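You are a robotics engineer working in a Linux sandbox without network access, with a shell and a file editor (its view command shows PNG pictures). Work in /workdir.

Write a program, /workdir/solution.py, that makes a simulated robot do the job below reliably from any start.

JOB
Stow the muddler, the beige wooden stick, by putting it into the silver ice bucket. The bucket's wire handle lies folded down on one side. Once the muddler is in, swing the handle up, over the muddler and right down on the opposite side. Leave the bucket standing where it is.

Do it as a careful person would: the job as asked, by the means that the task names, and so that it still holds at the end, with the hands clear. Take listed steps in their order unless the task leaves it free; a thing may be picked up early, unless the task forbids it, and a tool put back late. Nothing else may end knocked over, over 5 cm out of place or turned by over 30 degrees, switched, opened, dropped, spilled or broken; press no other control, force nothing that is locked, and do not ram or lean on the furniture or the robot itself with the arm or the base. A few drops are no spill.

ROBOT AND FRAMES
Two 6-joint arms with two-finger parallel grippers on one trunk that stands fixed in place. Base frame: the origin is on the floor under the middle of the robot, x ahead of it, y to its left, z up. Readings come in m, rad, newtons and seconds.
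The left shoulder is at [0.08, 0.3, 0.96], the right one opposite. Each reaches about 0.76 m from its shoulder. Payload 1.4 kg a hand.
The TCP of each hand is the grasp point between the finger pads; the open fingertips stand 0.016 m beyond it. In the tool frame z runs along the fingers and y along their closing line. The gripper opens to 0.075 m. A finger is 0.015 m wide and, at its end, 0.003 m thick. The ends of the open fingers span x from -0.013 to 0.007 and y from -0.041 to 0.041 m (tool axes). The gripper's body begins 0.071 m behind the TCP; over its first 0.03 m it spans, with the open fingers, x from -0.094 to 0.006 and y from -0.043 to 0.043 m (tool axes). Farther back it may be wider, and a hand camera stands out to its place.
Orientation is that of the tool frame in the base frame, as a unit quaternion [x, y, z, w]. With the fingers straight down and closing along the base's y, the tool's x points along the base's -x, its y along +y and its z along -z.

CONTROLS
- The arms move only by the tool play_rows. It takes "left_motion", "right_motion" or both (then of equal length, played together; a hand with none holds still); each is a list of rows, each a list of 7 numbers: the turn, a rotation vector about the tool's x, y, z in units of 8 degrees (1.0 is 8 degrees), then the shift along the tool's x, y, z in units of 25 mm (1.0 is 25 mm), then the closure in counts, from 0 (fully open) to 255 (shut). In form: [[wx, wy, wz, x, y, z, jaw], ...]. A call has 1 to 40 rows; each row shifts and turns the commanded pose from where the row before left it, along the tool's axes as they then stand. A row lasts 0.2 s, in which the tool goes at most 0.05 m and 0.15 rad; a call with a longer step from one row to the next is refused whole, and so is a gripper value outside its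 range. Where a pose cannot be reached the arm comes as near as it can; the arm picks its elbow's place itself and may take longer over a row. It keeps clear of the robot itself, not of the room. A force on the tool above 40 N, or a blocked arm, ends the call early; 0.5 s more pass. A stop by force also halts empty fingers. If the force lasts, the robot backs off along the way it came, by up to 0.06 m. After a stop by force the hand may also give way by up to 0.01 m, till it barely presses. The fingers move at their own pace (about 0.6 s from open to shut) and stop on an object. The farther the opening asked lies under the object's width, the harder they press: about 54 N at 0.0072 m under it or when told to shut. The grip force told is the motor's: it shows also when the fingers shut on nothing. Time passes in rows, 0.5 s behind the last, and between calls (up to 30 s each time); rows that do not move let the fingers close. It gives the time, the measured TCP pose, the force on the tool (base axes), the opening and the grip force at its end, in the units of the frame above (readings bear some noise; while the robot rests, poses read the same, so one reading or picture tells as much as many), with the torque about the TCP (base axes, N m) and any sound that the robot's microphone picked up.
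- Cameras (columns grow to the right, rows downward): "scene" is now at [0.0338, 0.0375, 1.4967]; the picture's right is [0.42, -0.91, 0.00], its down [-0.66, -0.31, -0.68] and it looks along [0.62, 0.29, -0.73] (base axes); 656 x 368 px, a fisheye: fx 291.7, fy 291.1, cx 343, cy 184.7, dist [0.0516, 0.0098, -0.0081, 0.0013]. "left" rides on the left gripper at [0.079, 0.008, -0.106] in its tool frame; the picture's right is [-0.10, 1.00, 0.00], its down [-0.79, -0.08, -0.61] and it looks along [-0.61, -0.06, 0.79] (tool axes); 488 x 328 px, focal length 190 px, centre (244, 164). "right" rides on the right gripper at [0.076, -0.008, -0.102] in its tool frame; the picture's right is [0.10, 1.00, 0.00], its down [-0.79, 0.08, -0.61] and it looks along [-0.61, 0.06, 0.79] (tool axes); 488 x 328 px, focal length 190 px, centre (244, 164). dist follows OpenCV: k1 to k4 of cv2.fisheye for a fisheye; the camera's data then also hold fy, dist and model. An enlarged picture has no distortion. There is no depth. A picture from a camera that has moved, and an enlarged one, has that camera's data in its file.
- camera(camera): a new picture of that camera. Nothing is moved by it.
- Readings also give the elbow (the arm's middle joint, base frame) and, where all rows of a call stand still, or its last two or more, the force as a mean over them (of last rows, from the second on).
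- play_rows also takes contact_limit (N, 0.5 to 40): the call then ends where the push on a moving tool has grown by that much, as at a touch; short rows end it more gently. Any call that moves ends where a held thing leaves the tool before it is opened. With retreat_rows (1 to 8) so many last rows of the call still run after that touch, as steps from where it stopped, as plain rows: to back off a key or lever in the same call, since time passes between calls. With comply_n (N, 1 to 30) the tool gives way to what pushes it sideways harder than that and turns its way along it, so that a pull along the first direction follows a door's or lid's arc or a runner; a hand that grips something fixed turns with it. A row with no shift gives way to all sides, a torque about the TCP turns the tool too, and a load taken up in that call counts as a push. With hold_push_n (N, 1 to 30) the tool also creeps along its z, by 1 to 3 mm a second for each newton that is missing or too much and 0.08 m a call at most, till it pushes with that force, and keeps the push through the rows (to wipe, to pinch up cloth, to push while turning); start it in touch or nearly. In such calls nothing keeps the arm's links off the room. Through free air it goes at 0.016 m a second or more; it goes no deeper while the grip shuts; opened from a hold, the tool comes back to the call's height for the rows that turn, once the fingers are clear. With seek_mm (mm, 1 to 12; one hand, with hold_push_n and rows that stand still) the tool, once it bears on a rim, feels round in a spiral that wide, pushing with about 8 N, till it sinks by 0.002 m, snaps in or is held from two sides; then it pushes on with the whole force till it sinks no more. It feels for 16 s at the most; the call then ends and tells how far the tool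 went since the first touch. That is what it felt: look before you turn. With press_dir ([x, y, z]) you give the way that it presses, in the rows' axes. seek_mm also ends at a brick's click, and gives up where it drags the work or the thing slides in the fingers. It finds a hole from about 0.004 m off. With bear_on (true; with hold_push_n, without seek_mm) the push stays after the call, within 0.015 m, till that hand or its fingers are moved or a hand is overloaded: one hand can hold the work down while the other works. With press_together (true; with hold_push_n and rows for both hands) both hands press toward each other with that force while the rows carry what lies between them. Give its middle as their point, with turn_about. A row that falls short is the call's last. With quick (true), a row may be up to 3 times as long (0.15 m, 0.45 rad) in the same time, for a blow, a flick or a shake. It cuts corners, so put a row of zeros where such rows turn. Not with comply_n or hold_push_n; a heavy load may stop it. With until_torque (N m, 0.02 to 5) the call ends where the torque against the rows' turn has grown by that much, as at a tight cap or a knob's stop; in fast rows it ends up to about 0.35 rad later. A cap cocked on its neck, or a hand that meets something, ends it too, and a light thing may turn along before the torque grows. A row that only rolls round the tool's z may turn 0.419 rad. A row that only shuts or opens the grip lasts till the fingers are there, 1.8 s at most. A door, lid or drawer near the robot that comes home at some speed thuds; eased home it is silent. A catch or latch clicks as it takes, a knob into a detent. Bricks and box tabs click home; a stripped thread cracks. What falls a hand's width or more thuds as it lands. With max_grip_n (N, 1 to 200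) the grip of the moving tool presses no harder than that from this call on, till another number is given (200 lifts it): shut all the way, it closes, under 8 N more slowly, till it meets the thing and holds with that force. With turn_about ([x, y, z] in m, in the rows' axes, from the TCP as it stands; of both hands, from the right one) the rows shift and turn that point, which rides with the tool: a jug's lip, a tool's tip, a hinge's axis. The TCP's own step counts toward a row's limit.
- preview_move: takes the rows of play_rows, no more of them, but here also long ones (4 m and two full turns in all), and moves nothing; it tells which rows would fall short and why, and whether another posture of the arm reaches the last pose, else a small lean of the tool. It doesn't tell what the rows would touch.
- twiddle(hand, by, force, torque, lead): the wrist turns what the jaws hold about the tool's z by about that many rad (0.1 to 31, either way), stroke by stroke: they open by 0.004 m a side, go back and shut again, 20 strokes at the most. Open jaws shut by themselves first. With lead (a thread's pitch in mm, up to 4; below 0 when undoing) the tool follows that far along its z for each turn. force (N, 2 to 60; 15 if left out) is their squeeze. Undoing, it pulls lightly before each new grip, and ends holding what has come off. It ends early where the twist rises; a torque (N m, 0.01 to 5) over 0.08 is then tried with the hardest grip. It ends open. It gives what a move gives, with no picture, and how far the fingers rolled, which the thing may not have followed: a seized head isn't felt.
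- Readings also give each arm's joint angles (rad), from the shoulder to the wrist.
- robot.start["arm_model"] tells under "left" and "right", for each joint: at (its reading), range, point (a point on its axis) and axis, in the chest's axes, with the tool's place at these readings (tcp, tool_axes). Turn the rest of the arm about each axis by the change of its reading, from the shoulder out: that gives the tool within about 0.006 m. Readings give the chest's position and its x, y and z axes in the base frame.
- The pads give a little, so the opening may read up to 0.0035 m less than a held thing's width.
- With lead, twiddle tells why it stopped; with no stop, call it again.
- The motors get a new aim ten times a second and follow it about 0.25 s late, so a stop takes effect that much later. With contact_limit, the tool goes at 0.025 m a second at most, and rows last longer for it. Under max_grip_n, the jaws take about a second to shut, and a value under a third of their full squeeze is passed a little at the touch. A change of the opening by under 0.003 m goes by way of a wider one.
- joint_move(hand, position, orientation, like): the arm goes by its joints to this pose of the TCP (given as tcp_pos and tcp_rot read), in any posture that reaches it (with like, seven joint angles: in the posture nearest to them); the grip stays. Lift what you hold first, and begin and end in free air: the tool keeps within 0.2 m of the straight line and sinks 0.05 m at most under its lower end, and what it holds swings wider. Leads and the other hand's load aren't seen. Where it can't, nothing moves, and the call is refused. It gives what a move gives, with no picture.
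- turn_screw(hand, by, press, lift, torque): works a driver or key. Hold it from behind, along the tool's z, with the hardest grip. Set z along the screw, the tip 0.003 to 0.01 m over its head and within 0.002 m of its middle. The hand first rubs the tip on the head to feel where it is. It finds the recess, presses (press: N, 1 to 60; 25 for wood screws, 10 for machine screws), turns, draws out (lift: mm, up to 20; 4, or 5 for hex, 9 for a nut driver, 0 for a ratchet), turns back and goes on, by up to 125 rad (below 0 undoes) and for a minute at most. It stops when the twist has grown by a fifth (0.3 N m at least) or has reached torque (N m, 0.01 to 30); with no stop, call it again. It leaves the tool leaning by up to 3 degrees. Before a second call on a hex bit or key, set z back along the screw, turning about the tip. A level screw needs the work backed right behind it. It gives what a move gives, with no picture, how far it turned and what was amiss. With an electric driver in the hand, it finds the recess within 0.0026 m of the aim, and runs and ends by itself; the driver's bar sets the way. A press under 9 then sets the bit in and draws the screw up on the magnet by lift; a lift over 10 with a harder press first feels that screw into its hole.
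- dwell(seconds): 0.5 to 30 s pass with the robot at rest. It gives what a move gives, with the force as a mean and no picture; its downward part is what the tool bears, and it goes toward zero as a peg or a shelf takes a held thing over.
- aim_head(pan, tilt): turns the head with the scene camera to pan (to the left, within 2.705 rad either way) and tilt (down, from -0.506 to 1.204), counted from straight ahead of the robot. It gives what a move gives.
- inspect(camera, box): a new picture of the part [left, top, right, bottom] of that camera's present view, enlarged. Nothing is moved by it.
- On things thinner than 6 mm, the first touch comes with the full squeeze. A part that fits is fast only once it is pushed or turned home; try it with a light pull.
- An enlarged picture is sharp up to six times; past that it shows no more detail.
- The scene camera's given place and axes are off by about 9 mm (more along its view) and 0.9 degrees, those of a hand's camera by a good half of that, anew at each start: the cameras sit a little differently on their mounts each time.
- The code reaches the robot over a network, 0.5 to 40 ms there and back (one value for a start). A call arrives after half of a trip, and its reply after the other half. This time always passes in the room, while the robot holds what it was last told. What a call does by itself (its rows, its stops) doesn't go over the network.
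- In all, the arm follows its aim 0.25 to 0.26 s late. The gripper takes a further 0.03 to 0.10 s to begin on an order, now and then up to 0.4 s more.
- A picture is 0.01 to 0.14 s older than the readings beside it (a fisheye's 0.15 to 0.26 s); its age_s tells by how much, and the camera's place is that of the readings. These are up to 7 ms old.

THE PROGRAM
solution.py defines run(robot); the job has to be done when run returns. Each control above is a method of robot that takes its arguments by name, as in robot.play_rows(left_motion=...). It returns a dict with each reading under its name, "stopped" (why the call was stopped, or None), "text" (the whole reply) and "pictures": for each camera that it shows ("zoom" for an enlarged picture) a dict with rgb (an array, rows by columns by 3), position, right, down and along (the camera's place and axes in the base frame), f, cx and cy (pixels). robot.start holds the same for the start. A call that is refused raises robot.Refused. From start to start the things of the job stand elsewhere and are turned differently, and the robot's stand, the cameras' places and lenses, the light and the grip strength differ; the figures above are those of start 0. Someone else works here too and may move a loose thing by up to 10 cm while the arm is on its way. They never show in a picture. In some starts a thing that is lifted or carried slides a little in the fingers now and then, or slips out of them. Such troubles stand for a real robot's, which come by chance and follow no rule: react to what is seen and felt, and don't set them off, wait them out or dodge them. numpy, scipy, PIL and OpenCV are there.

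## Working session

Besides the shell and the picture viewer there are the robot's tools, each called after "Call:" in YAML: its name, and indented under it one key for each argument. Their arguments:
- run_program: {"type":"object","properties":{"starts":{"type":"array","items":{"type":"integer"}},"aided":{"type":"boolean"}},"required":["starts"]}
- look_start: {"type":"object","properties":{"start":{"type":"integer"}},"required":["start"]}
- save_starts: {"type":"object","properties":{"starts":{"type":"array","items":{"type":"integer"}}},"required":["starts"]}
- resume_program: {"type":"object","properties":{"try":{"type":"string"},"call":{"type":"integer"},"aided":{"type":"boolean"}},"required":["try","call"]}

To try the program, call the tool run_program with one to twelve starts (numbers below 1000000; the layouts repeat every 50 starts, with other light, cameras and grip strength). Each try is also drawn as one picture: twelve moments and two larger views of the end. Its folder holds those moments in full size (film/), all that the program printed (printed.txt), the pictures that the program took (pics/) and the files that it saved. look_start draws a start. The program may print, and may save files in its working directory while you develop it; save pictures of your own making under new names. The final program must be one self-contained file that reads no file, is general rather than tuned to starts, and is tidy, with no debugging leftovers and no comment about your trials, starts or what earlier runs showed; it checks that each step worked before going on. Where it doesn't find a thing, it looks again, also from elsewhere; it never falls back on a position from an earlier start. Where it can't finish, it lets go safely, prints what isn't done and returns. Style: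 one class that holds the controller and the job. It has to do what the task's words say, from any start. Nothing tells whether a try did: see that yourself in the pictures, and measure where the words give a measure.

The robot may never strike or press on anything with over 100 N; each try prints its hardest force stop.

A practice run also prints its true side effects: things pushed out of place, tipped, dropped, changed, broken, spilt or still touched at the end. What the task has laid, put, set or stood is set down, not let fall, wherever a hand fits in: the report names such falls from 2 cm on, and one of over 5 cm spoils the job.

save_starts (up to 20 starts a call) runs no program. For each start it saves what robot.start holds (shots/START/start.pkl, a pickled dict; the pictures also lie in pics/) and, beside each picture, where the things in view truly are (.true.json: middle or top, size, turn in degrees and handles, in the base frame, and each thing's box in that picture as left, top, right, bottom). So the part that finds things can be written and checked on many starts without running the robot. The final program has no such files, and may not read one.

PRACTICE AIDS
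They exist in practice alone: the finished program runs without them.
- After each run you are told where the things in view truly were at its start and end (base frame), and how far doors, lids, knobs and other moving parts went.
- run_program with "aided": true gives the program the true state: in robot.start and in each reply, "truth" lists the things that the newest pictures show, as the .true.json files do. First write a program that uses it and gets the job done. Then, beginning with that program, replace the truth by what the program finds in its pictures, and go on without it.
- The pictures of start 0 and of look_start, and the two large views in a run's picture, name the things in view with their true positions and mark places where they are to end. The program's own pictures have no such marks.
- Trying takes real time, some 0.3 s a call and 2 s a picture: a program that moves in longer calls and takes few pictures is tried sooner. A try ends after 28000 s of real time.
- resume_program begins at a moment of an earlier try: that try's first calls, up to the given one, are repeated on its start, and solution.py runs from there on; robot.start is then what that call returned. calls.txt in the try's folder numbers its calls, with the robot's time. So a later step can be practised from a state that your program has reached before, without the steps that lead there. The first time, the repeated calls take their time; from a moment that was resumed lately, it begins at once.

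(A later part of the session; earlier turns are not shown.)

```bash
cd /workdir; ls; cat mk.sh; wc -l src/*.py; awk 'length>120{print FILENAME": "FNR}' src/a_head.py src/b_ctl.py src/c_job.py
```

```text
__pycache__
brief.py
cal.py
close.py
corr.py
down.py
exp.py
final_v5.py
fits.pkl
foot.py
free.pkl
free.py
grav.py
ice.py
inside.png
inside.py
job.py
job_old.py
kal.py
kin.py
lagfit.py
lagsim.py
look13.py
look13b.py
mk.sh
mont.py
mot.py
o.png
o.txt
o1.txt
o2.txt
off.py
ov.py
pics
plan.py
plan2.py
plan3.py
probe.py
rec.py
replay.py
runs
shift3.py
shots
side.pkl
solution.py
src
src_v1
src_v2
src_v3
src_v4
src_v5
start0
summ.py
t.py
trav.py
travs.py
vis.py
#!/bin/bash
cd /workdir
if [ "$1" = final ]; then cat src/a_head.py src/b_ctl.py src/c_job.py > solution.py; else cat src/a_head.py src/b_ctl.py src/c_job.py src/d_dbg.py $1 > solution.py; fi
cat src/a_head.py src/b_ctl.py src/c_job.py > job.py
python3 -m py_compile solution.py
  504 src/a_head.py
  395 src/b_ctl.py
  443 src/c_job.py
  104 src/d_dbg.py
   17 src/x_ice.py
   34 src/x_pick.py
   38 src/x_probe.py
   23 src/x_reach.py
   12 src/x_rel.py
   23 src/x_see.py
 1593 total
```

```bash
cd /workdir; cat src/a_head.py
```

```text
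"""Stows the muddler in the ice bucket, then swings the bucket's wire handle over to the other side.

The right hand lifts the muddler and passes it to the left, which holds it by one end and leans it
into the bucket. A fingertip then raises the handle, and a light pinch carries it over and down.
"""
from contextlib import suppress

import cv2
import numpy as np
from scipy import ndimage
from scipy.spatial.transform import Rotation

UP = np.array([0.0, 0.0, 1.0])
SIDE = {"left": 1, "right": -1}
OTHER = {"left": "right", "right": "left"}

# The arm: link lengths, joint ranges, and how far friction makes each joint trail its command.
UPPER, FORE, WRIST, HAND, OFFSET, BEND = 0.264, 0.2523, 0.074, 0.1663, 0.044, np.radians(13.76)
LOW = np.array([-2.5, -1.536, BEND + 0.32, -1.536, -1.536, -2.059])
HIGH = np.array([2.5, 2.059, 3.054, 1.536, 1.536, 2.059])
LAG = np.array([0.004, 0.012, 0.008, 0.009, 0.006, 0.005])

# How far the joint readings may be off, and where each arm's estimates of that are kept.
BIAS_SPREAD = np.array([0.012, 0.013, 0.014, 0.035, 0.03, 0.045])
FIRST_STATE = {"left": 0, "right": 6}

# The gripper, in tool axes. FINGER_END is the outline of a finger's end, y counted from its pad.
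OPEN, TIP = 0.075, 0.016
LENS = np.array([0.079, 0.0, -0.106])
FINGER_END = np.array([[0.006, 0, TIP], [0.006, 0.0028, TIP], [-0.005, 0, TIP],
                       [-0.045, 0, -0.025], [0.007, 0, -0.025], [0.007, 0.0125, -0.025]])
FINGER_ROOT = np.array([[-0.045, 0, -0.025], [0.007, 0, -0.025], [0.007, 0.014, -0.025],
                        [0.007, 0.025, -0.045], [0.007, 0.025, -0.085], [0.007, 0, -0.085],
                        [-0.094, 0, -0.06]])

# The things. Heights of the bucket's parts count from the handle's hinge.
COUNTER, HINGE, GLASSWARE_BEHIND_EDGE, GLASSWARE_TOP = 0.82, 0.99, 0.27, 0.92
RIM_RADIUS, RIM_TOP, BASE_RADIUS, BASE, WALL_SLOPE = 0.092, 0.0195, 0.0797, -0.168, 0.05
WIRE_RADIUS, FOLDED = 0.101, np.radians(93)
LENGTH = 0.205
PROFILE = np.array([[0, 0.013], [0.002, 0.0141], [0.011, 0.014], [0.036, 0.0102],
                    [0.112, 0.0085], [0.195, 0.0113], [LENGTH, 0.007]])

# How the work is done. The muddler's foot goes near the far wall, so that its top stays under the handle.
PICK_GAP, END_HOLD = 0.048, 0.022
FOOT_OUT, OVER_ICE, ON_FLOOR = 0.06, 0.868, 0.826
SWING = np.radians([103, 93, 82, 73, 64, 55, 48, 32, 16, 0, -15, -30, -42, -52, -60, -68])
PINCH_AT, OVERLAP = np.radians(49), 0.0045


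# ------------------------------------------------------------------------------------ geometry

def dot(a, b):
    return np.sum(a * b, axis=-1)


def norm(v):
    return np.linalg.norm(v, axis=-1)


def unit(v):
    return v / (norm(v)[..., None] + 1e-12)


def level(azimuth):
    """The level unit vector of an azimuth."""
    return np.stack([np.cos(azimuth), np.sin(azimuth), np.zeros(np.shape(azimuth))], -1)


def turned(a, b, angle):
    """Vector a turned by an angle toward b, which is square to it."""
    return a * np.cos(angle)[..., None] + b * np.sin(angle)[..., None]


def axes_from(x, z):
    return np.stack([x, np.cross(z, x), z], -1)


def pointing(yaw, pitch, roll):
    """Tool axes by pitch below level; at roll 0 the hand camera is underneath."""
    z, x = turned(level(yaw), -UP, pitch), turned(-UP, -level(yaw), pitch)
    return axes_from(turned(x, np.cross(z, x), roll), z)


def around(axis, spin):
    """Axes whose z is the given one, spun about it from the lie in which x is nearest to down."""
    x = unit(axis * axis[..., 2:] - UP)
    return axes_from(turned(x, np.cross(axis, x), spin), axis)


def held_as(slant):
    """Tool axes, in the axes of a stick that points that far from the fingers toward the camera."""
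    zero = np.zeros(np.shape(slant))
    return axes_from(np.stack([np.cos(slant), zero, np.sin(slant)], -1),
                     np.stack([-np.sin(slant), zero, np.cos(slant)], -1))


def combinations(*ranges):
    return [values.ravel() for values in np.meshgrid(*ranges, indexing="ij")]


def degrees(first, last, step):
    return np.radians(np.arange(first, last + 0.1, step))


def carried(position, axes, points):
    """Points given in tool axes, in the base frame, for one pose or many."""
    return position[..., None, :] + points @ np.swapaxes(axes, -1, -2)


def forward(hand, joints):
    """TCP, tool axes and the places of elbow and wrist joints."""
    base, shoulder, elbow, pitch, yaw, roll = np.moveaxis(joints, -1, 0)
    ahead, total = level(base), shoulder + elbow + pitch
    at_elbow = [0.06, 0.3 * SIDE[hand], 0.96] + 0.02 * ahead + UPPER * turned(UP, ahead, shoulder)
    at_pitch = at_elbow + FORE * turned(UP, ahead, shoulder + elbow - BEND)
    at_yaw = at_pitch + WRIST * turned(UP, ahead, total)
    z, x = turned(turned(UP, ahead, total), np.cross(UP, ahead), yaw), turned(ahead, -UP, total)
    x = turned(x, np.cross(z, x), roll)
    return at_yaw + HAND * z + OFFSET * x, axes_from(x, z), (at_elbow, at_pitch, at_yaw)


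def inverse(hand, position, axes):
    """Joints for a pose; out of reach, the elbow comes out straighter than its range allows."""
    x, z = axes[..., 0], axes[..., 2]
    wrist = position - HAND * z - OFFSET * x - [0.06, 0.3 * SIDE[hand], 0.96]
    base = np.arctan2(wrist[..., 1], wrist[..., 0])
    ahead = level(base)
    yaw = np.arcsin(np.clip(dot(z, np.cross(UP, ahead)), -1, 1))
    total = (np.arctan2(dot(z, ahead), z[..., 2]) + np.pi / 2) % (2 * np.pi) - np.pi / 2
    out, up = dot(wrist, ahead) - 0.02 - WRIST * np.sin(total), wrist[..., 2] - WRIST * np.cos(total)
    bend = np.arccos(np.clip((out**2 + up**2 - UPPER**2 - FORE**2) / (2 * UPPER * FORE), -1, 1))
    shoulder = np.arctan2(out, up) - np.arctan2(FORE * np.sin(bend), UPPER + FORE * np.cos(bend))
    unrolled = turned(ahead, -UP, total)
    roll = np.arctan2(dot(np.cross(unrolled, x), z), dot(unrolled, x))
    return np.stack(np.broadcast_arrays(base, shoulder, bend + BEND, total - shoulder - bend - BEND,
                                        yaw, roll), -1)


def hand_points(gap):
    """Points that outline a hand with its camera, in tool axes; the first four are the fingertips."""
    points = [(x, side * (gap / 2 + 0.002), TIP) for x in (-0.005, 0.006) for side in (-1, 1)]
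    for z, flank, thickness in ((0.004, -0.016, 0.006), (-0.012, -0.032, 0.009), (-0.033, -0.055, 0.018),
                                (-0.05, -0.08, 0.024), (-0.07, -0.094, 0.024)):
        points += [(x, side * (gap / 2 + thickness), z) for side in (-1, 1)
                   for x in np.linspace(flank, 0.007, int(-flank / 0.025) + 2)]
    points += [(x, y, z) for x in (-0.094, -0.06, -0.027, 0.007) for y in (-0.044, 0, 0.044)
               for z in (-0.072, -0.1)]
    points += [(x - OFFSET, y, z) for x, y, _ in 0.03 * level(degrees(0, 300, 60)) for z in (-0.13, -0.17)]
    points += [(x, 0, -0.113) for x in (0.02, 0.04, 0.06)]
    points += [(0.086 + x, y, z - 0.115) for x, z, _ in 0.016 * level(degrees(0, 270, 90))
               for y in (-0.018, 0.018)]
    return np.array(points)


def stick_points(stick):
    middle, axis = stick
    return middle + np.linspace(-0.095, 0.095, 11)[:, None] * axis


def nearest(points, others):
    """The distance from each point to the nearest of the others."""
    squares = dot(points, points)[..., None] - 2 * points @ np.swapaxes(others, -1, -2)
    return np.sqrt(np.maximum((squares + dot(others, others)[..., None, :]).min(-1), 0))


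def wire_points(side, tilt, along):
    """Points of the handle from the hinge's middle, and its direction there; tilt 0 is upright."""
    hinge, apex = np.cross(UP, level(side)), turned(UP, level(side), tilt)
    return WIRE_RADIUS * turned(apex, hinge, along), turned(hinge, -apex, along)


def pick_pose(stick, end, station, slant, tilt):
    """The hand astride the lying muddler, its lower finger close by and down at the counter."""
    free = np.multiply.outer(end, stick[1])
    frame = around(free, tilt + np.pi * (slant > 0))
    axes, rising = frame @ held_as(slant), frame[..., 0] * np.sign(frame[..., 2:, 0])
    position = stick[0] + free * station[..., None]
    lowest = carried(position, axes, hand_points(PICK_GAP)[:12])[..., 2].min(-1) - (stick[0][2] - 0.013)
    return position - rising * (lowest / rising[..., 2])[..., None], axes, rising


def end_pose(stick, end, slant, spin):
    """The hand that pinches one end of the muddler."""
    free = stick[1] * end[..., None]
    return stick[0] + free * (LENGTH / 2 - END_HOLD), around(-free, spin) @ held_as(slant)


def entry_pose(hold, share, azimuth, spin, first_lean, last_lean):
    """The hand, from the hinge's middle, a share of the way on which it leans the muddler into the bucket."""
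    middle, axis = hold
    axis = axis * np.sign(middle @ axis)
    down = turned(-UP, level(azimuth), first_lean + (last_lean - first_lean) * share)
    axes = around(down, spin) @ around(axis, np.array(0.0)).T
    foot = level(azimuth) * np.interp(share, [0, 0.8], [-0.03, FOOT_OUT])[..., None]
    foot = foot + UP * (np.interp(share, [0, 0.8, 1], [HINGE + 0.055, OVER_ICE, ON_FLOOR]) - HINGE)[..., None]
    return foot - axes @ (middle + axis * LENGTH / 2), axes


def handle_gap(tilt):
    return np.interp(tilt, np.radians([50, 80]), [0.012, 0.06]) * (tilt > PINCH_AT)


def handle_pose(side, along, flip, tilt, roll, skew, overlap=OVERLAP):
    """The hand, from the hinge's middle, with the wire on its lower fingertip or, later, in its pinch.

    roll turns it about the wire from pointing at the hinge's middle, skew about its closing line.
    The fingertip reaches only by the overlap past the wire until it has cleared the rim.
    """
    below = np.maximum(tilt - FOLDED, 0)
    point, tangent = wire_points(side, tilt - below, along)
    inward, onward = -unit(point), turned(-level(side), UP, tilt - below)
    fingers, closing = turned(inward, -onward, roll), turned(onward, inward, roll)
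    z = turned(fingers, tangent, skew)
    x = flip * np.cross(closing, z)
    slope = np.clip(roll, -0.2, 0.9)[..., None]
    corner = TIP * z + x * (0.0005 + 0.0055 * np.clip(3 * dot(x, fingers), -1, 1))[..., None]
    shallow = corner - fingers * (overlap + 0.002 * np.sin(slope)) / np.cos(slope)
    height = WIRE_RADIUS * np.cos(along) * np.cos(np.maximum(tilt, PINCH_AT))
    wire = shallow + np.interp(height, [0.029, 0.055], [0, 1])[..., None] * (0.002 * z - 0.004 * x - shallow)
    wire = wire - closing * np.maximum(handle_gap(tilt) / 2 - 0.002, 0)[..., None]
    return point - wire - UP * (WIRE_RADIUS * below)[..., None], axes_from(x, z)


# -------------------------------------------------------------------------------------- vision

def project(picture, points):
    x, y, z = (dot(points - picture["position"], picture[name]) for name in ("right", "down", "along"))
    scale = 1 / np.maximum(z, 1e-3)
    if "dist" in picture:
        off_axis = np.hypot(x, y) + 1e-9
        angle = np.arctan2(off_axis, z)
        scale = angle * np.polyval([*picture["dist"][::-1], 1], angle**2) / off_axis
    return np.stack([picture["cx"] + picture["f"] * x * scale,
                     picture["cy"] + picture.get("fy", picture["f"]) * y * scale], -1)


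def rays(picture, pixels):
    x = (pixels[:, :1] - picture["cx"]) / picture["f"]
    y = (pixels[:, 1:] - picture["cy"]) / picture.get("fy", picture["f"])
    z = 1.0
    if "dist" in picture:
        angle = bent = np.hypot(x, y) + 1e-9
        for _ in range(8):
            angle = bent / np.polyval([*picture["dist"][::-1], 1], angle**2)
        z = bent / np.tan(angle)
    return unit(x * picture["right"] + y * picture["down"] + z * picture["along"])


def sample(image, pixels):
    return ndimage.map_coordinates(image, [pixels[..., 1] - 0.5, pixels[..., 0] - 0.5], order=1, cval=np.nan)


def brightness(picture):
    """Log brightness, blank where the camera's own gripper is in the way."""
    grey = picture["rgb"].astype(np.float32).mean(-1)
    image = np.log(ndimage.gaussian_filter(grey, 0.6) + 0.25 * np.percentile(grey, 90) + 1)
    return np.where(picture.get("gripper", False), np.nan, image)


def white_point(picture):
    """The camera's colour cast, from a picture that is mostly counter."""
    colours = ndimage.uniform_filter(picture["rgb"].astype(np.float32), (5, 5, 1)).reshape(-1, 3)
    colours = colours[colours.max(1) < 245]
    colours = colours[colours.mean(1) >= np.percentile(colours.mean(1), 65)]
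    return np.median(colours / colours.mean(1, keepdims=True), 0)


def best_offsets(response, steps, width):
    """For each row the place and height of its highest peak, nearer ones preferred."""
    response = np.nan_to_num(response)
    at = np.clip((response * np.exp(-0.5 * (steps / width)**2)).argmax(1), 1, len(steps) - 2)
    before, peak, after = (response[np.arange(len(at)), at + k] for k in (-1, 0, 1))
    fine = np.clip(0.5 * (after - before) / np.maximum(2 * peak - before - after, 1e-6), -1, 1)
    return steps[at] + fine * (steps[1] - steps[0]), np.where((before > 0) & (after > 0), peak, 0)


def fingertip_shift(picture, position, axes, gap):
    """How far the hand camera is from its given place, judged by the fingertips; None if unclear."""
    image, corner = brightness(picture), np.array([30, 16])
    tips, pixels = [], []
    for side in (-1, 1):
        finger = carried(position, axes, (FINGER_END + [0, gap / 2 + 0.0005, 0]) * [1, side, 1])
        outline = project(picture, finger)
        outline = np.round((outline - outline[0] + corner - 0.5) * 16).astype(np.int32)
        pattern = cv2.fillConvexPoly(np.full((64, 60), 255, np.uint8), cv2.convexHull(outline), 0, cv2.LINE_AA, 4)
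        match = cv2.matchTemplate(image.astype(np.float32), pattern.astype(np.float32), cv2.TM_CCOEFF_NORMED)
        _, likeness, _, at = cv2.minMaxLoc(match)
        if likeness < 0.8:
            return None
        tips.append(finger[0])
        pixels.append(at + corner)
    sight = rays(picture, np.array(pixels, float))
    across = np.eye(3) - sight[:, :, None] * sight[:, None]
    lens = np.linalg.solve(across.sum(0), np.einsum("nij,nj->i", across, tips))
    miss = norm(np.einsum("nij,nj->ni", across, tips - lens)).max()
    shift = (lens - picture["position"]) @ axes
    return shift if miss < 0.002 and norm(shift) < 0.025 else None


def rim_outline(eye, count):
    """The rim's points and their normals, which lead from the dark inside to the bright outside."""
    out = level(np.arange(count) * 2 * np.pi / count)
    points = RIM_RADIUS * out + RIM_TOP * UP
    return points, unit(np.cross(points - eye, np.cross(UP, out)))


def wall_outline(eye):
    """Points and normals of the wall's two sides and of the base's near edge."""
    cone = BASE_RADIUS + WALL_SLOPE * (eye[2] - BASE)
    if norm(eye[:2]) < cone + 0.03:
        return np.zeros((0, 3)), np.zeros((0, 3))
    facing, half = np.arctan2(eye[1], eye[0]), np.arccos(cone / norm(eye[:2]))
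    side, rise = combinations([-1, 1], np.linspace(0.01, 0.13, 14))
    out, near = level(facing + side * half), level(facing + np.linspace(-0.85, 0.85, 20) * half)
    wall = out * (BASE_RADIUS + WALL_SLOPE * rise)[:, None] + UP * (BASE + rise)[:, None]
    base = near * BASE_RADIUS + UP * BASE
    return np.vstack([wall, base]), np.vstack([out, unit(np.cross(base - eye, np.cross(UP, near)))])


def behind_bucket(eye, points):
    way = points + np.linspace(0.003, 0.2, 50)[:, None, None] * unit(eye - points)
    height = way[..., 2]
    return ((height < RIM_TOP + 0.002) & (norm(way[..., :2]) < np.where(height > 0.006, 0.096, 0.089))).any(0)


def likeliest_bucket(picture, centres):
    """Of many places for the hinge's middle, the one whose rim shows the most contrast."""
    image = brightness(picture)
    points, normals = rim_outline(picture["position"] - centres.mean(0), 48)
    inside, outside = (sample(image, project(picture, centres[:, None] + points + way * normals))
                       for way in (-0.004, 0.004))
    return centres[np.clip(np.nan_to_num(outside - inside), -0.3, 0.45).mean(1).argmax()]


def fit_bucket(picture, expected, spread, start, side=None):
    """Fits rim, wall and folded handle to the picture's edges.

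    Gives the shift and turn from the expected place, their covariance and the rim's share that fits.
    """
    image, change, prior = brightness(picture), np.r_[start - expected, 0, 0, 0], np.linalg.inv(spread)
    coarse = 6 if picture["f"] < 400 else 12
    for width in np.r_[np.geomspace(coarse, 1.5, 6), 1.5, 1.5]:
        centre, tilt = expected + change[:3], Rotation.from_rotvec(change[3:]).as_matrix()
        eye = (picture["position"] - centre) @ tilt
        parts = [rim_outline(eye, 120), wall_outline(eye)]
        if side is not None:
            wire, direction = wire_points(side, FOLDED, degrees(-78, 78, 3))
            shown = ~behind_bucket(eye, wire)
            parts.append((wire[shown], unit(np.cross(wire - eye, direction))[shown]))
        kind = np.concatenate([np.full(len(part[0]), k) for k, part in enumerate(parts)])
        points, normals = (np.vstack(column) @ tilt.T for column in zip(*parts))
        pixel = norm(centre + points - picture["position"]) / picture["f"]
        steps = np.arange(-round(2 * width + 7), round(2 * width + 7) + 0.1, 0.5)
        across = (centre + points)[:, None] + normals[:, None] * (pixel[:, None] * steps)[..., None]
        cuts = sample(image, project(picture, across))
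        response = np.roll(cuts, -2, 1) - np.roll(cuts, 2, 1)
        response[kind == 1] = 3 * np.abs(response[kind == 1])
        for i in np.flatnonzero(kind == 2):
            half = round(0.004 / pixel[i] + 2)
            core = ndimage.uniform_filter1d(np.nan_to_num(cuts[i], nan=9), half | 1)
            response[i] = np.minimum(np.roll(cuts[i], half), np.roll(cuts[i], -half)) - core
        response[:, np.abs(steps) > 2 * width] = 0
        offsets, strength = best_offsets(response, steps, width)
        trust = np.clip(strength / 0.25, 0, 1) * np.where(kind == 0, 1, 0.6)
        slopes, step = np.hstack([normals, np.cross(points, normals)]) / pixel[:, None], np.zeros(6)
        for _ in range(4):
            weights = trust / (1 + ((offsets - slopes @ step) / (0.45 * width))**2) / 3
            information = slopes.T @ (slopes * weights[:, None]) + prior
            step = np.linalg.solve(information, slopes.T @ (weights * offsets) - prior @ change)
        change += step
    shown = (kind == 0) & np.isfinite(cuts[:, len(steps) // 2])
    fitting = shown & (trust > 0.15) & (np.abs(offsets - slopes @ step) < 1.2)
    return change, np.linalg.inv(information), fitting.sum() / max(shown.sum(), 50)


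def wire_evidence(picture, centre, turn):
    """For every second degree around the bucket: 1 where folded wire shows, -1 where none does."""
    out, tilt = level(degrees(0, 358, 2)), Rotation.from_rotvec(turn).as_matrix()
    eye, points = (picture["position"] - centre) @ tilt, WIRE_RADIUS * out - 0.003 * UP
    normals = unit(np.cross(points - eye, np.cross(UP, out)))
    across = points[:, None] + normals[:, None] * np.linspace(-0.004, 0.004, 17)[:, None]
    cuts = sample(brightness(picture), project(picture, centre + across @ tilt.T))
    roughness = np.abs(cuts[:, :-4] + cuts[:, 4:] - 2 * cuts[:, 2:-2]).mean(1)
    return np.where(behind_bucket(eye, points), 0, np.nan_to_num(np.clip(roughness / 0.06 - 1, -1, 1)))


def handle_side(evidence):
    """The azimuth of the half circle that best matches the evidence of wire, and the agreement."""
    azimuths = degrees(0, 358, 2)
    inside = np.clip(np.cos(azimuths[:, None] - azimuths) * 15 + 0.7, -1, 1)
    agreement = inside @ evidence / (np.abs(evidence).sum() + 1e-9)
    best = agreement > agreement.max() - 0.004
    return np.angle(np.exp(1j * azimuths[best]).sum()), agreement.max()


def counter_edge(picture, bucket):
    """How far ahead the counter begins, found where its bright slab meets the dark cabinet."""
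    x, y = np.meshgrid(bucket[0] + np.arange(-0.3, 0, 0.003), np.linspace(-0.3, 0.3, 60))
    pixels = project(picture, np.stack([x, y, np.full(x.shape, COUNTER - 0.035)], -1))
    profile = np.median(np.nan_to_num(sample(picture["rgb"].mean(-1), pixels)), 0)
    return x[0, 3 + np.argmax(profile[6:] - profile[:-6])]


def wood_patches(picture):
    """Numbered patches of the colour of wood, with images of how warm and how pure each pixel's colour is."""
    colours = ndimage.gaussian_filter(picture["rgb"] / picture["white"], (0.7, 0.7, 0))
    red, green, blue = np.moveaxis(colours, -1, 0)
    hue, purity = (green - blue) / np.maximum(red - blue, 1), (red - blue) / (red + 12)
    wood = (purity > 0.3) & (hue > 0.3) & (hue < 0.8)
    return ndimage.label(ndimage.binary_opening(wood))[0], red - blue, purity


def patch_outline(patch, warmth, purity):
    """The patches' edge to a fraction of a pixel, but not where it fades into the wood's tinted shadow."""
    found, sharpness = [np.zeros((1, 2))], [[0.0]]
    for contour in cv2.findContours(patch.astype(np.uint8), cv2.RETR_EXTERNAL, cv2.CHAIN_APPROX_NONE)[0]:
        edge = ndimage.gaussian_filter1d(contour[:, 0] + 0.5, 1.5, axis=0, mode="wrap")
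        normals = unit(np.roll(edge, -1, 0) - np.roll(edge, 1, 0))[:, ::-1] * [-1, 1]
        steps = np.arange(-4, 4.1, 0.5)
        cuts = sample(warmth, edge[:, None] + normals[:, None] * steps[:, None])
        offsets, strength = best_offsets(cuts[:, :-2] - cuts[:, 2:], steps[1:-1], 3)
        found.append(edge + normals * offsets[:, None])
        fall = sample(purity, found[-1] - 2 * normals) - sample(purity, found[-1] + 2 * normals)
        sharpness.append(np.nan_to_num(fall) * (strength > 0))
    sharpness = np.concatenate(sharpness)
    return np.vstack(found)[sharpness > max(0.6 * np.percentile(sharpness, 80), 0)]


def misses(eye, sight, middle, axis):
    """The angle by which each ray passes the muddler's surface; below 0 where it goes through."""
    offset = eye - middle + axis * LENGTH / 2
    along, toward = (sight @ axis)[:, None], (sight @ offset)[:, None]

    def distance(depth):
        station = offset @ axis + depth * along
        radius = np.sqrt(np.maximum(offset @ offset + 2 * depth * toward + depth**2 - station**2, 0))
        return np.maximum(radius - np.interp(station, *PROFILE.T), np.maximum(-station, station - LENGTH))

    span = norm(stick_points((middle, axis)) - eye)
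    depths, step = np.linspace(span.min() - 0.03, span.max() + 0.03, 60, retstep=True)
    depth = depths[distance(depths).argmin(1)]
    return distance(depth[:, None] + np.linspace(-step, step, 15)).min(1) / depth


def fit_stick(picture, stick, spread, reach):
    """Fits the muddler (middle, axis from head to tail) to the wood within reach of that guess.

    spread is the guess's uncertainty in place, height, heading and slope. Gives it with the share that fits.
    """
    labels, *colours = wood_patches(picture)
    near, guess = np.zeros(labels.shape, np.uint8), stick_points(stick)
    for pixel, depth in zip(project(picture, guess), norm(guess - picture["position"])):
        cv2.circle(near, tuple(np.clip(pixel, -9999, 9999).astype(int)), int(picture["f"] * reach / depth), 1, -1)
    sizes, overlaps = np.bincount(labels.ravel()), np.bincount(labels.ravel(), near.ravel())
    overlaps[0] = 0
    wanted = (overlaps > max(30, 0.04 * overlaps.max())) & (overlaps > 0.3 * sizes)
    edge = patch_outline(wanted[labels], *colours)
    blocked = np.zeros(labels.shape) + picture.get("gripper", 0)
    blocked[:3] = blocked[-3:] = blocked[:, :3] = blocked[:, -3:] = 1
    edge = edge[sample(blocked, edge) == 0]
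    if len(edge) < 40:
        return stick, 0.0
    sight = rays(picture, edge[::max(1, len(edge) // 150)])
    sideways = unit(np.cross(stick[1], UP + [0.01, 0.02, 0]))
    upward = np.cross(sideways, stick[1])

    def placed(change):
        return stick[0] + change[:3], unit(stick[1] + change[3] * sideways + change[4] * upward)

    def off_axis(change):
        middle, axis = placed(change)
        return sight @ unit(np.cross(middle - picture["position"], axis)) * picture["f"]

    def off_surface(change):
        return misses(picture["position"], sight, *placed(change)) * picture["f"]

    prior, fits = 1 / np.array([spread[0], *spread])**2, []
    for centring_steps, slid in ((0, 0), (3, 0), (2, -2.5), (2, 2.5)):
        change = np.r_[slid * spread[0] * stick[1], 0, 0]
        for number, width in enumerate(np.geomspace(0.2 * picture["f"], 1, 18)):
            errors = off_axis if number < centring_steps else off_surface
            error = errors(change)
            slopes = np.stack([(errors(change + h) - error) / h.sum() for h in np.diag([3e-4] * 3 + [3e-3] * 2)], 1)
            weights = 1 / ((1 + (error / width)**2) * max(0.3 * width, 2))**2
            change -= np.linalg.solve(slopes.T @ (slopes * weights[:, None]) + np.diag(prior),
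                                      slopes.T @ (weights * error) + prior * change)
        fits.append((placed(change), float(np.mean(np.abs(off_surface(change)) < 1))))
    return max(fits, key=lambda fit: fit[1])


def lying_sticks(picture):
    """Long narrow patches of wood, taken to lie on the counter, the likeliest first."""
    labels, found = wood_patches(picture)[0], []
    for number in np.flatnonzero(np.bincount(labels.ravel()) > 40)[1:]:
        sight = rays(picture, np.argwhere(labels == number)[:, ::-1] + 0.5)
        if sight[:, 2].max() > -0.2:
            continue
        points = picture["position"] + sight * (COUNTER + 0.013 - picture["position"][2]) / sight[:, 2:]
        axes = np.linalg.svd(points - points.mean(0), full_matrices=False)[2]
        length, width, _ = np.ptp(points @ axes.T, axis=0)
        if 0.09 < length < 0.28 and width < 0.05 and norm(points.mean(0)[:2]) < 1.1:
            found.append((abs(length - LENGTH), (points.mean(0), axes[0])))
    return [stick for _, stick in sorted(found, key=lambda entry: entry[0])]
```

```bash
cd /workdir; cat src/b_ctl.py
```

```text
class MuddlerJob:
    """Controls the two arms and does the job."""

    def __init__(self, robot):
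        self.robot, self.reading = robot, robot.start
        self.troubles = RuntimeError, robot.Refused
        # For each arm: the pose last sent, the joints meant by it, and what was added for friction and sag.
        self.sent, self.aim, self.lead, self.trim = {}, {}, {}, {}
        self.rebase()
        self.adrift = set()                             # arms whose commanded pose is known only roughly
        self.gap = {hand: OPEN for hand in SIDE}
        self.held = {}                                  # hand: the muddler in its tool axes
        self.lens_shift = {hand: np.zeros(3) for hand in SIDE}
        self.white = {}
        # Learnt from looks at the bucket: each arm's joint errors, then the bucket's place.
        self.state = np.zeros(14)
        self.spread = np.diag(np.r_[BIAS_SPREAD, BIAS_SPREAD, 0, 0]**2)
        self.bias = {hand: self.state[first:first + 6] for hand, first in FIRST_STATE.items()}
        self.looked_from = {}
        self.edge = None                                # how far ahead the counter begins
        self.side = None                                # azimuth at which the handle lies folded at first
        self.icy = []                                   # azimuths at which the muddler's foot met ice
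        self.lifted = False                             # whether the handle has been taken from that side
        self.setbacks = 0                               # in the present step
        self.misses = 0                                 # of the wire, each answered by reaching deeper
        self.random = np.random.default_rng(0)

    # ---------------------------------------------------------------------------------- state

    @property
    def bucket(self):
        """The middle of the handle's hinge."""
        return np.r_[self.state[-2:], HINGE]

    def read_pose(self, hand):
        turn = Rotation.from_quat(self.reading[hand + "_tcp_rot"])
        return np.array(self.reading[hand + "_tcp_pos"]), turn.as_matrix()

    def joints(self, hand):
        return inverse(hand, *self.read_pose(hand)) + self.bias[hand]

    def pose(self, hand):
        """The TCP and tool axes as they truly are, by the learnt joint errors."""
        return forward(hand, self.joints(hand))[:2]

    def aimed(self, hand):
        """The true pose that the last move was meant to reach."""
        return forward(hand, self.aim[hand] + self.bias[hand])[:2]

    def holding(self, hand):
        return 0.011 < self.reading[hand + "_finger_gap"] < 0.034

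    def held_stick(self, hand):
        (position, axes), (middle, axis) = self.pose(hand), self.held[hand]
        return position + axes @ middle, axes @ axis

    def note_hold(self, hand, stick):
        position, axes = self.pose(hand)
        self.held[hand] = (stick[0] - position) @ axes, stick[1] @ axes

    # ---------------------------------------------------------------------- reach and clearance

    def margin(self, hand, joints):
        """How far the joints are from the ends of their ranges."""
        joints = joints - self.bias[hand]
        return np.minimum(joints - LOW, HIGH - joints).min(-1)

    def off_things(self, points, folded=True):
        """Distance from the bucket's wall and folded handle, the row of glassware and the trunk."""
        radius, height = norm((points - self.bucket)[..., :2]), points[..., 2] - HINGE
        up = np.clip(height, BASE, RIM_TOP - 0.003)
        glassware = (self.edge or np.inf) + GLASSWARE_BEHIND_EDGE
        distances = [np.hypot(radius - BASE_RADIUS - WALL_SLOPE * (up - BASE), height - up) - 0.004,
                     np.maximum(glassware - points[..., 0], points[..., 2] - GLASSWARE_TOP), points[..., 0] - 0.16]
        if folded:
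            distances.append(np.hypot(radius - WIRE_RADIUS + 0.004, height + 0.002) - 0.006)
        return np.min(distances, 0)

    def body(self, hand, joints, gap, hold=None):
        """Points of the hand, what it holds and the forearm, and the thickness around each."""
        position, axes, (elbow, pitch, yaw) = forward(hand, joints)
        local = hand_points(gap)
        thickness = np.clip((TIP - local[:, 2]) * 0.1, 0, 0.008)
        if hold is not None:
            local, thickness = np.vstack([local, stick_points(hold)]), np.r_[thickness, [0.014] * 11]
        arm = np.stack([yaw] + [pitch + (elbow - pitch) * share for share in (0, 0.2, 0.4)], -2)
        return np.concatenate([carried(position, axes, local), arm], -2), np.r_[thickness, [0.045] * 4]

    def clearances(self, hand, joints):
        """How far each point of a travelling arm is from everything, the counter and the other arm included."""
        points, thickness = self.body(hand, joints, self.reading[hand + "_finger_gap"], self.held.get(hand))
        other = OTHER[hand]
        others, bulk = self.body(other, self.joints(other), self.reading[other + "_finger_gap"], self.held.get(other))
        distance = np.minimum(self.off_things(points), points[..., 2] - COUNTER - 0.015)
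        for group in (bulk < 0.02, bulk >= 0.02):
            distance = np.minimum(distance, nearest(points, others[group]) - bulk[group].max())
        return distance - thickness

    def room(self, hand, joints):
        return self.clearances(hand, joints).min(-1)

    # --------------------------------------------------------------------------------- motion

    def rebase(self):
        """Takes the measured poses for the commanded ones, as the robot does after a stop."""
        for hand in SIDE:
            self.sent[hand] = self.read_pose(hand)
            self.aim[hand] = inverse(hand, *self.sent[hand])
            self.lead[hand], self.trim[hand] = np.zeros((2, 6))

    def anchor(self, hand):
        """Names the aim outright, since rows count from a commanded pose that cannot be read."""
        position, axes, _ = forward(hand, self.aim[hand])
        self.reading = self.robot.joint_move(hand=hand, position=position.tolist(),
                                             orientation=Rotation.from_matrix(axes).as_quat().tolist())
        self.sent[hand] = position, axes
        self.lead[hand], self.trim[hand] = np.zeros((2, 6))
        self.adrift.remove(hand)

    def play(self, hand, rows, **options):
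        """Plays rows; raises if they are cut short or the muddler is lost."""
        try:
            self.reading = self.robot.play_rows(**{hand + "_motion": rows}, **options)
            trouble = "out of reach" if "out of reach" in self.reading["text"] else self.reading["stopped"]
        except self.robot.Refused as refusal:
            trouble = f"refused ({refusal})"
        if trouble:
            self.rebase()
            self.adrift.update(SIDE)
        for holder in list(self.held):
            if not self.holding(holder):
                del self.held[holder]
                trouble = "the muddler slipped out of the fingers"
        if trouble:
            raise RuntimeError(f"a move of the {hand} arm failed: {trouble}")

    def grip(self, hand, gap, force=200):
        """Sets the opening; at 0 the fingers shut and squeeze with up to that force."""
        self.gap[hand] = gap
        self.play(hand, [[0.0] * 6 + [255 * (1 - gap / OPEN)]] * (6 if gap == 0 else 2), max_grip_n=force)

    def follow(self, hand, path, speed=1.0, gaps=None):
        """Goes smoothly through a list of joints, leading each joint by what its friction holds back."""
        path = np.vstack([self.aim[hand], np.clip(path - self.bias[hand], LOW, HIGH)])
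        gaps = np.full(len(path), self.gap[hand]) if gaps is None else np.r_[self.gap[hand], gaps]
        position, axes, _ = forward(hand, path)
        turn = Rotation.from_matrix(np.swapaxes(axes[:-1], 1, 2) @ axes[1:]).magnitude()
        swing = np.abs(np.diff(path, axis=0)).max(1)
        times = np.max([norm(np.diff(position, axis=0)) / 0.15, turn / 0.45, swing / 0.45], 0)
        times = np.r_[0, np.cumsum(times + 1e-6)] / speed
        share = np.linspace(0, 1, int(1.5 * times[-1] / 0.2) + 4)[1:]
        moments = share**2 * (3 - 2 * share) * times[-1]
        steps = np.stack([np.interp(moments, times, column) for column in (*path.T, gaps)], 1)
        rows, anchor = [], path[0].copy()
        for *joints, gap in steps:
            moved = np.abs(joints - anchor) > 0.0015
            self.lead[hand] = np.where(moved, np.sign(joints - anchor) * LAG, self.lead[hand])
            anchor = np.where(moved, joints, anchor)
            if abs(gap - self.gap[hand]) >= 0.004:
                self.gap[hand] = float(gap)
            (old, old_axes), new = self.sent[hand], forward(hand, joints + self.lead[hand] + self.trim[hand])[:2]
            turn = Rotation.from_matrix(old_axes.T @ new[1]).as_rotvec() / np.radians(8)
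            rows.append([*turn.tolist(), *((new[0] - old) @ old_axes / 0.025).tolist(),
                         255 * (1 - self.gap[hand] / OPEN)])
            self.sent[hand] = new
        self.aim[hand] = path[-1]
        for first in range(0, len(rows), 40):
            self.play(hand, rows[first:first + 40])
        if self.aimed(hand)[0][2] > COUNTER + 0.025:
            error = np.clip(path[-1] - inverse(hand, *self.read_pose(hand)), -0.015, 0.015)
            self.trim[hand] += 0.5 * error * (np.abs(path[-1] - path[0]) > 0.02)

    def slide(self, hand, position, axes=None, speed=0.4, gap=None):
        """Moves the tool in a straight line, changing the opening on the way if one is given."""
        start, start_axes = self.aimed(hand)
        share = np.linspace(0, 1, 13)[1:, None]
        turn = np.zeros(3) if axes is None else Rotation.from_matrix(start_axes.T @ axes).as_rotvec()
        axes = start_axes @ Rotation.from_rotvec(share * turn).as_matrix()
        path = inverse(hand, start + share * (position - start), axes)
        if self.margin(hand, path).min() < -0.2:
            raise RuntimeError(f"the {hand} arm cannot reach")
        gaps = None if gap is None else self.gap[hand] + share[:, 0] * (gap - self.gap[hand])
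        self.follow(hand, path, speed, gaps)

    def back_off(self, hand, distance, speed=0.4, way=None):
        """Draws the hand back along its fingers, or another way, as far as the arm allows."""
        position, axes = self.pose(hand)
        way = -axes[:, 2] if way is None else way
        path = inverse(hand, position + np.linspace(0, distance, 13)[:, None] * way, axes)
        self.follow(hand, path[self.margin(hand, path) > -0.1], speed)

    def travel(self, hand, goal, speed=1.0):
        """Goes to the goal joints on a curve that keeps clear of things, a load over the counter."""
        start, bend, scatter = self.aim[hand] + self.bias[hand], np.zeros((2, 6)), 0.5
        needed = np.minimum(self.clearances(hand, np.array([start, goal])).min(0) - 0.003, 0.008)

        def curves(bends, count):
            """Paths, and along them how much clearance is to spare and how far the joints are from their ends."""
            share = np.linspace(0, 1, count)[:, None]
            paths = start + share * (goal - start) + 6.75 * share * (1 - share) * np.hstack([1 - share, share]) @ bends
            return paths, (self.clearances(hand, paths) - needed).min(-1), self.margin(hand, paths)

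        for turn in range(14):
            trials = bend + self.random.normal(0, scatter, (40, 2, 6)) * np.linspace(0, 1, 40)[:, None, None]
            paths, spare, margin = curves(trials if turn else trials[:1], 25 if turn < 7 else 60)
            steps = norm(np.gradient(paths, axis=1))
            cost = (steps * (1 + 10000 * np.maximum(0.022 - spare, 0)**2)).sum(1)
            cost += np.maximum(0.05 - margin, 0).mean(1) * 250
            if hand in self.held:
                position, axes, _ = forward(hand, paths)
                cost += np.maximum(self.edge + 0.07 - (position + axes @ self.held[hand][0])[..., 0], 0).mean(1) * 50
            bend, scatter = trials[cost.argmin()], max(scatter * 0.8, 0.12)
            path, spare, margin = curves(bend, 121)
            clear = spare.min() >= 0 and margin[5:-5].min() > -0.02
            if clear and (turn >= 6 or turn == 0 and spare.min() > 0.022 and hand not in self.held):
                break
        else:
            raise RuntimeError(f"no free way for the {hand} arm")
        self.follow(hand, path[1:], speed)
        if hand in self.adrift:
            with suppress(self.robot.Refused):
                self.anchor(hand)

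    def park(self, hand, further=0.0):
        """Goes where the arm hides nothing of the work and its fingertips show against the counter."""
        axes = pointing(np.array(0.0), np.radians(70), np.array(0.0))
        self.travel(hand, inverse(hand, np.array([0.44, (0.43 + further) * SIDE[hand], 1.0]), axes))

    # --------------------------------------------------------------------------------- seeing

    def look(self, camera, box=None):
        """A picture, or an enlarged part; a hand's comes with its true place and a mask of the gripper."""
        if box is None:
            picture = dict(self.robot.camera(camera=camera)["pictures"][camera])
        else:
            picture = dict(self.robot.inspect(camera=camera, box=[int(edge) for edge in box])["pictures"]["zoom"])
        if camera not in self.white:
            self.white[camera] = white_point(picture)
        picture["white"] = self.white[camera]
        if camera in SIDE:
            (read, read_axes), (position, axes) = self.read_pose(camera), self.pose(camera)
            lens = (picture["position"] - read) @ read_axes + self.lens_shift[camera]
            picture["position"] = position + axes @ lens
            for name in ("right", "down", "along"):
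                picture[name] = axes @ (picture[name] @ read_axes)
            mask, pad = np.zeros(picture["rgb"].shape[:2], np.uint8), [0, self.reading[camera + "_finger_gap"] / 2, 0]
            palm = np.array([[0.007, y, z] for y in (0, 0.05) for z in (-0.056, -0.085)] + [[-0.094, 0, -0.06]])
            for part in (FINGER_END + pad, FINGER_ROOT + pad, palm):
                for side in (-1, 1):
                    outline = project(picture, carried(position, axes, part * [1, side, 1]))
                    cv2.fillConvexPoly(mask, cv2.convexHull(np.round(outline).astype(np.int32)), 1)
            picture["gripper"] = ndimage.binary_dilation(mask, iterations=3)
        return picture

    def look_closer(self, overview, point, radius):
        """An enlarged scene picture around a point."""
        pixel, size = project(overview, point), overview["rgb"].shape[1::-1]
        half = radius * overview["f"] / norm(point - overview["position"])
        return self.look("scene", [*np.maximum(pixel - half, 0), *np.minimum(pixel + half, size)])

    def overviews(self):
        """Scene pictures, each with the head turned another way."""
        for pan, tilt in ((0.0, 0.85), (-0.4, 0.8), (0.4, 0.8), (0.0, 1.1)):
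            self.reading = self.robot.aim_head(pan=pan, tilt=tilt)
            yield self.look("scene")

    def calibrate_lens(self, hand):
        """Finds where the hand camera sits by looking at its own fingertips."""
        for further in (0.0, -0.06, 0.05):
            self.park(hand, further)
            self.look(hand)
            picture = self.look(hand, [164, 100, 324, 208])
            del picture["gripper"]
            shift = fingertip_shift(picture, *self.pose(hand), self.reading[hand + "_finger_gap"])
            if shift is not None:
                self.lens_shift[hand] = shift
                return

    def find_bucket(self):
        """Finds the bucket and the counter's edge with the head camera; gives the evidence of folded wire."""
        x, y = combinations(np.arange(0.4, 0.82, 0.006), np.arange(-0.3, 0.42, 0.006))
        for overview in self.overviews():
            centre = likeliest_bucket(overview, np.stack([x, y, np.full(len(x), HINGE)], 1))
            picture = self.look_closer(overview, centre - 0.05 * UP, 0.165)
            change, _, share = fit_bucket(picture, centre, np.diag([0.015**2] * 6), centre)
            if share < 0.5:
                continue
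            centre = centre + change[:3]
            if norm(centre[:2] - self.state[-2:]) > 0.045:
                self.state[-2:] = centre[:2]
                self.spread[-2:] = self.spread[:, -2:] = 0
                self.spread[-2:, -2:] = 0.012**2 * np.eye(2)
            self.edge = self.edge or counter_edge(overview, centre)
            return wire_evidence(picture, centre, change[3:])
        raise RuntimeError("the ice bucket is not to be seen")

    def lens_over_rim(self, hand, position, axes):
        return (position + axes @ (LENS + self.lens_shift[hand]))[2] - HINGE - RIM_TOP

    def sight_bucket(self, hand):
        """Looks at the bucket with a hand camera and corrects its place and that arm's joint errors.

        A wider search counts only if it finds the bucket elsewhere. Gives the evidence of folded wire,
        or None if the rim is seen edge-on or isn't recognised.
        """
        if self.lens_over_rim(hand, *self.pose(hand)) < 0.022:
            return None
        picture, joints, own = self.look(hand), self.joints(hand), FIRST_STATE[hand] + np.arange(6)
        self.spread[own, own] += 0.001**2 + 0.003**2 * np.abs(joints - self.looked_from.get(hand, joints))
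        self.spread[-2:, -2:] += 0.0007**2 * np.eye(2)
        position, axes, _ = forward(hand, joints)
        moved, moved_axes, _ = forward(hand, joints + 1e-5 * np.eye(6))
        turns = Rotation.from_matrix(moved_axes @ axes.T).as_rotvec()
        effect = np.zeros((6, len(self.state)))
        effect[:, own] = -np.hstack([moved - position + np.cross(turns, self.bucket - position), turns]).T / 1e-5
        effect[:2, -2:] = np.eye(2)
        best = (0, None)
        for width, joint_doubt, needed, enough in ((0, 0, 0.6, 0.25), (0.03, 0.01, 0.7, 0), (0.12, 0, 0.85, 0)):
            offsets = [np.arange(-extent, extent + 1e-6, 0.005) for extent in (width, width, min(width, 0.02))]
            start = likeliest_bucket(picture, self.bucket + np.stack(combinations(*offsets), 1))
            prior = self.spread.copy()
            prior[own, own] += joint_doubt**2
            prior[-2:, -2:] += (0.4 * width)**2 * np.eye(2)
            spread = effect @ prior @ effect.T + np.diag([0.0012**2] * 3 + [0.01**2] * 3)
            change, left, share = fit_bucket(picture, self.bucket, spread, start, self.side)
            if share - needed > best[0] and (best[1] is None or norm((change - best[1][2])[:3]) > 0.007):
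                best = share - needed, (prior, spread, change, left)
            if best[0] > enough:
                break
        else:
            return None
        prior, spread, change, left = best[1]
        evidence = wire_evidence(picture, self.bucket + change[:3], change[3:])
        gain = prior @ effect.T @ np.linalg.inv(spread)
        self.state += gain @ change
        self.spread = prior - gain @ (spread - left) @ gain.T
        self.looked_from[hand] = joints
        return evidence

    def check_bucket(self, hand):
        """Makes sure that the bucket stands where it is expected, by the head if the hand sees too little."""
        expected = self.bucket
        if self.sight_bucket(hand) is None:
            self.find_bucket()
        if norm(self.bucket - expected) > 0.02:
            raise RuntimeError("the bucket is not where it was")

    def viewpoints(self, hand):
        """Postures in which the hand camera looks down at the bucket's opening."""
        *turns, distance = combinations(degrees(-90, 90, 10), degrees(10, 80, 10), degrees(-180, 170, 10),
                                        [0.2, 0.25, 0.3])
        axes = pointing(*turns)
        sight = axes @ [-0.26, 0, 0.97]
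        joints = inverse(hand, self.bucket - axes @ LENS - sight * distance[:, None], axes)
        joints = joints[(self.margin(hand, joints) > 0.12) & (sight[:, 2] < -0.45)]
        return joints[self.room(hand, joints) > 0.03]

    def survey(self, hand, looks):
        """Looks at the bucket in postures that differ as much as they can; gives the evidence of wire."""
        done, evidence = [self.joints(hand)], []
        for _ in range(looks + 2):
            joints = self.viewpoints(hand)
            apart = nearest(joints, np.array(done))
            done.append(joints[apart.argmin() if len(done) == 1 else apart.argmax()])
            self.travel(hand, done[-1])
            evidence += [seen for seen in [self.sight_bucket(hand)] if seen is not None]
            if len(evidence) == looks:
                return sum(evidence)
        raise RuntimeError(f"the {hand} hand's camera does not find the bucket")

    def find_muddler(self):
        """The muddler on the counter, by the head camera; None if it isn't there."""
        for overview in self.overviews():
            for middle, axis in lying_sticks(overview)[:2]:
                if norm((middle - self.bucket)[:2]) < 0.06:
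                    continue
                picture = self.look_closer(overview, middle, 0.16)
                fits = [fit_stick(picture, (middle, way * axis), (0.012, 0.012, 0.2, 0.03), 0.03) for way in (1, -1)]
                (middle, axis), share = max(fits, key=lambda fit: fit[1])
                if share > 0.5:
                    return np.r_[middle[:2], COUNTER + 0.013], unit(axis * [1, 1, 0])
        return None

    def sight_stick(self, hand, stick, spread, reach):
        """The muddler as a hand camera sees it, if it is near the guess; else None."""
        stick, share = fit_stick(self.look(hand), stick, spread, reach)
        return stick if share > 0.6 else None

    def check_hold(self, hand):
        """Sees how the muddler now lies in the fingers."""
        stick = self.sight_stick(hand, self.held_stick(hand), (0.006, 0.006, 0.12, 0.12), 0.035)
        if stick is not None:
            self.note_hold(hand, stick)
```

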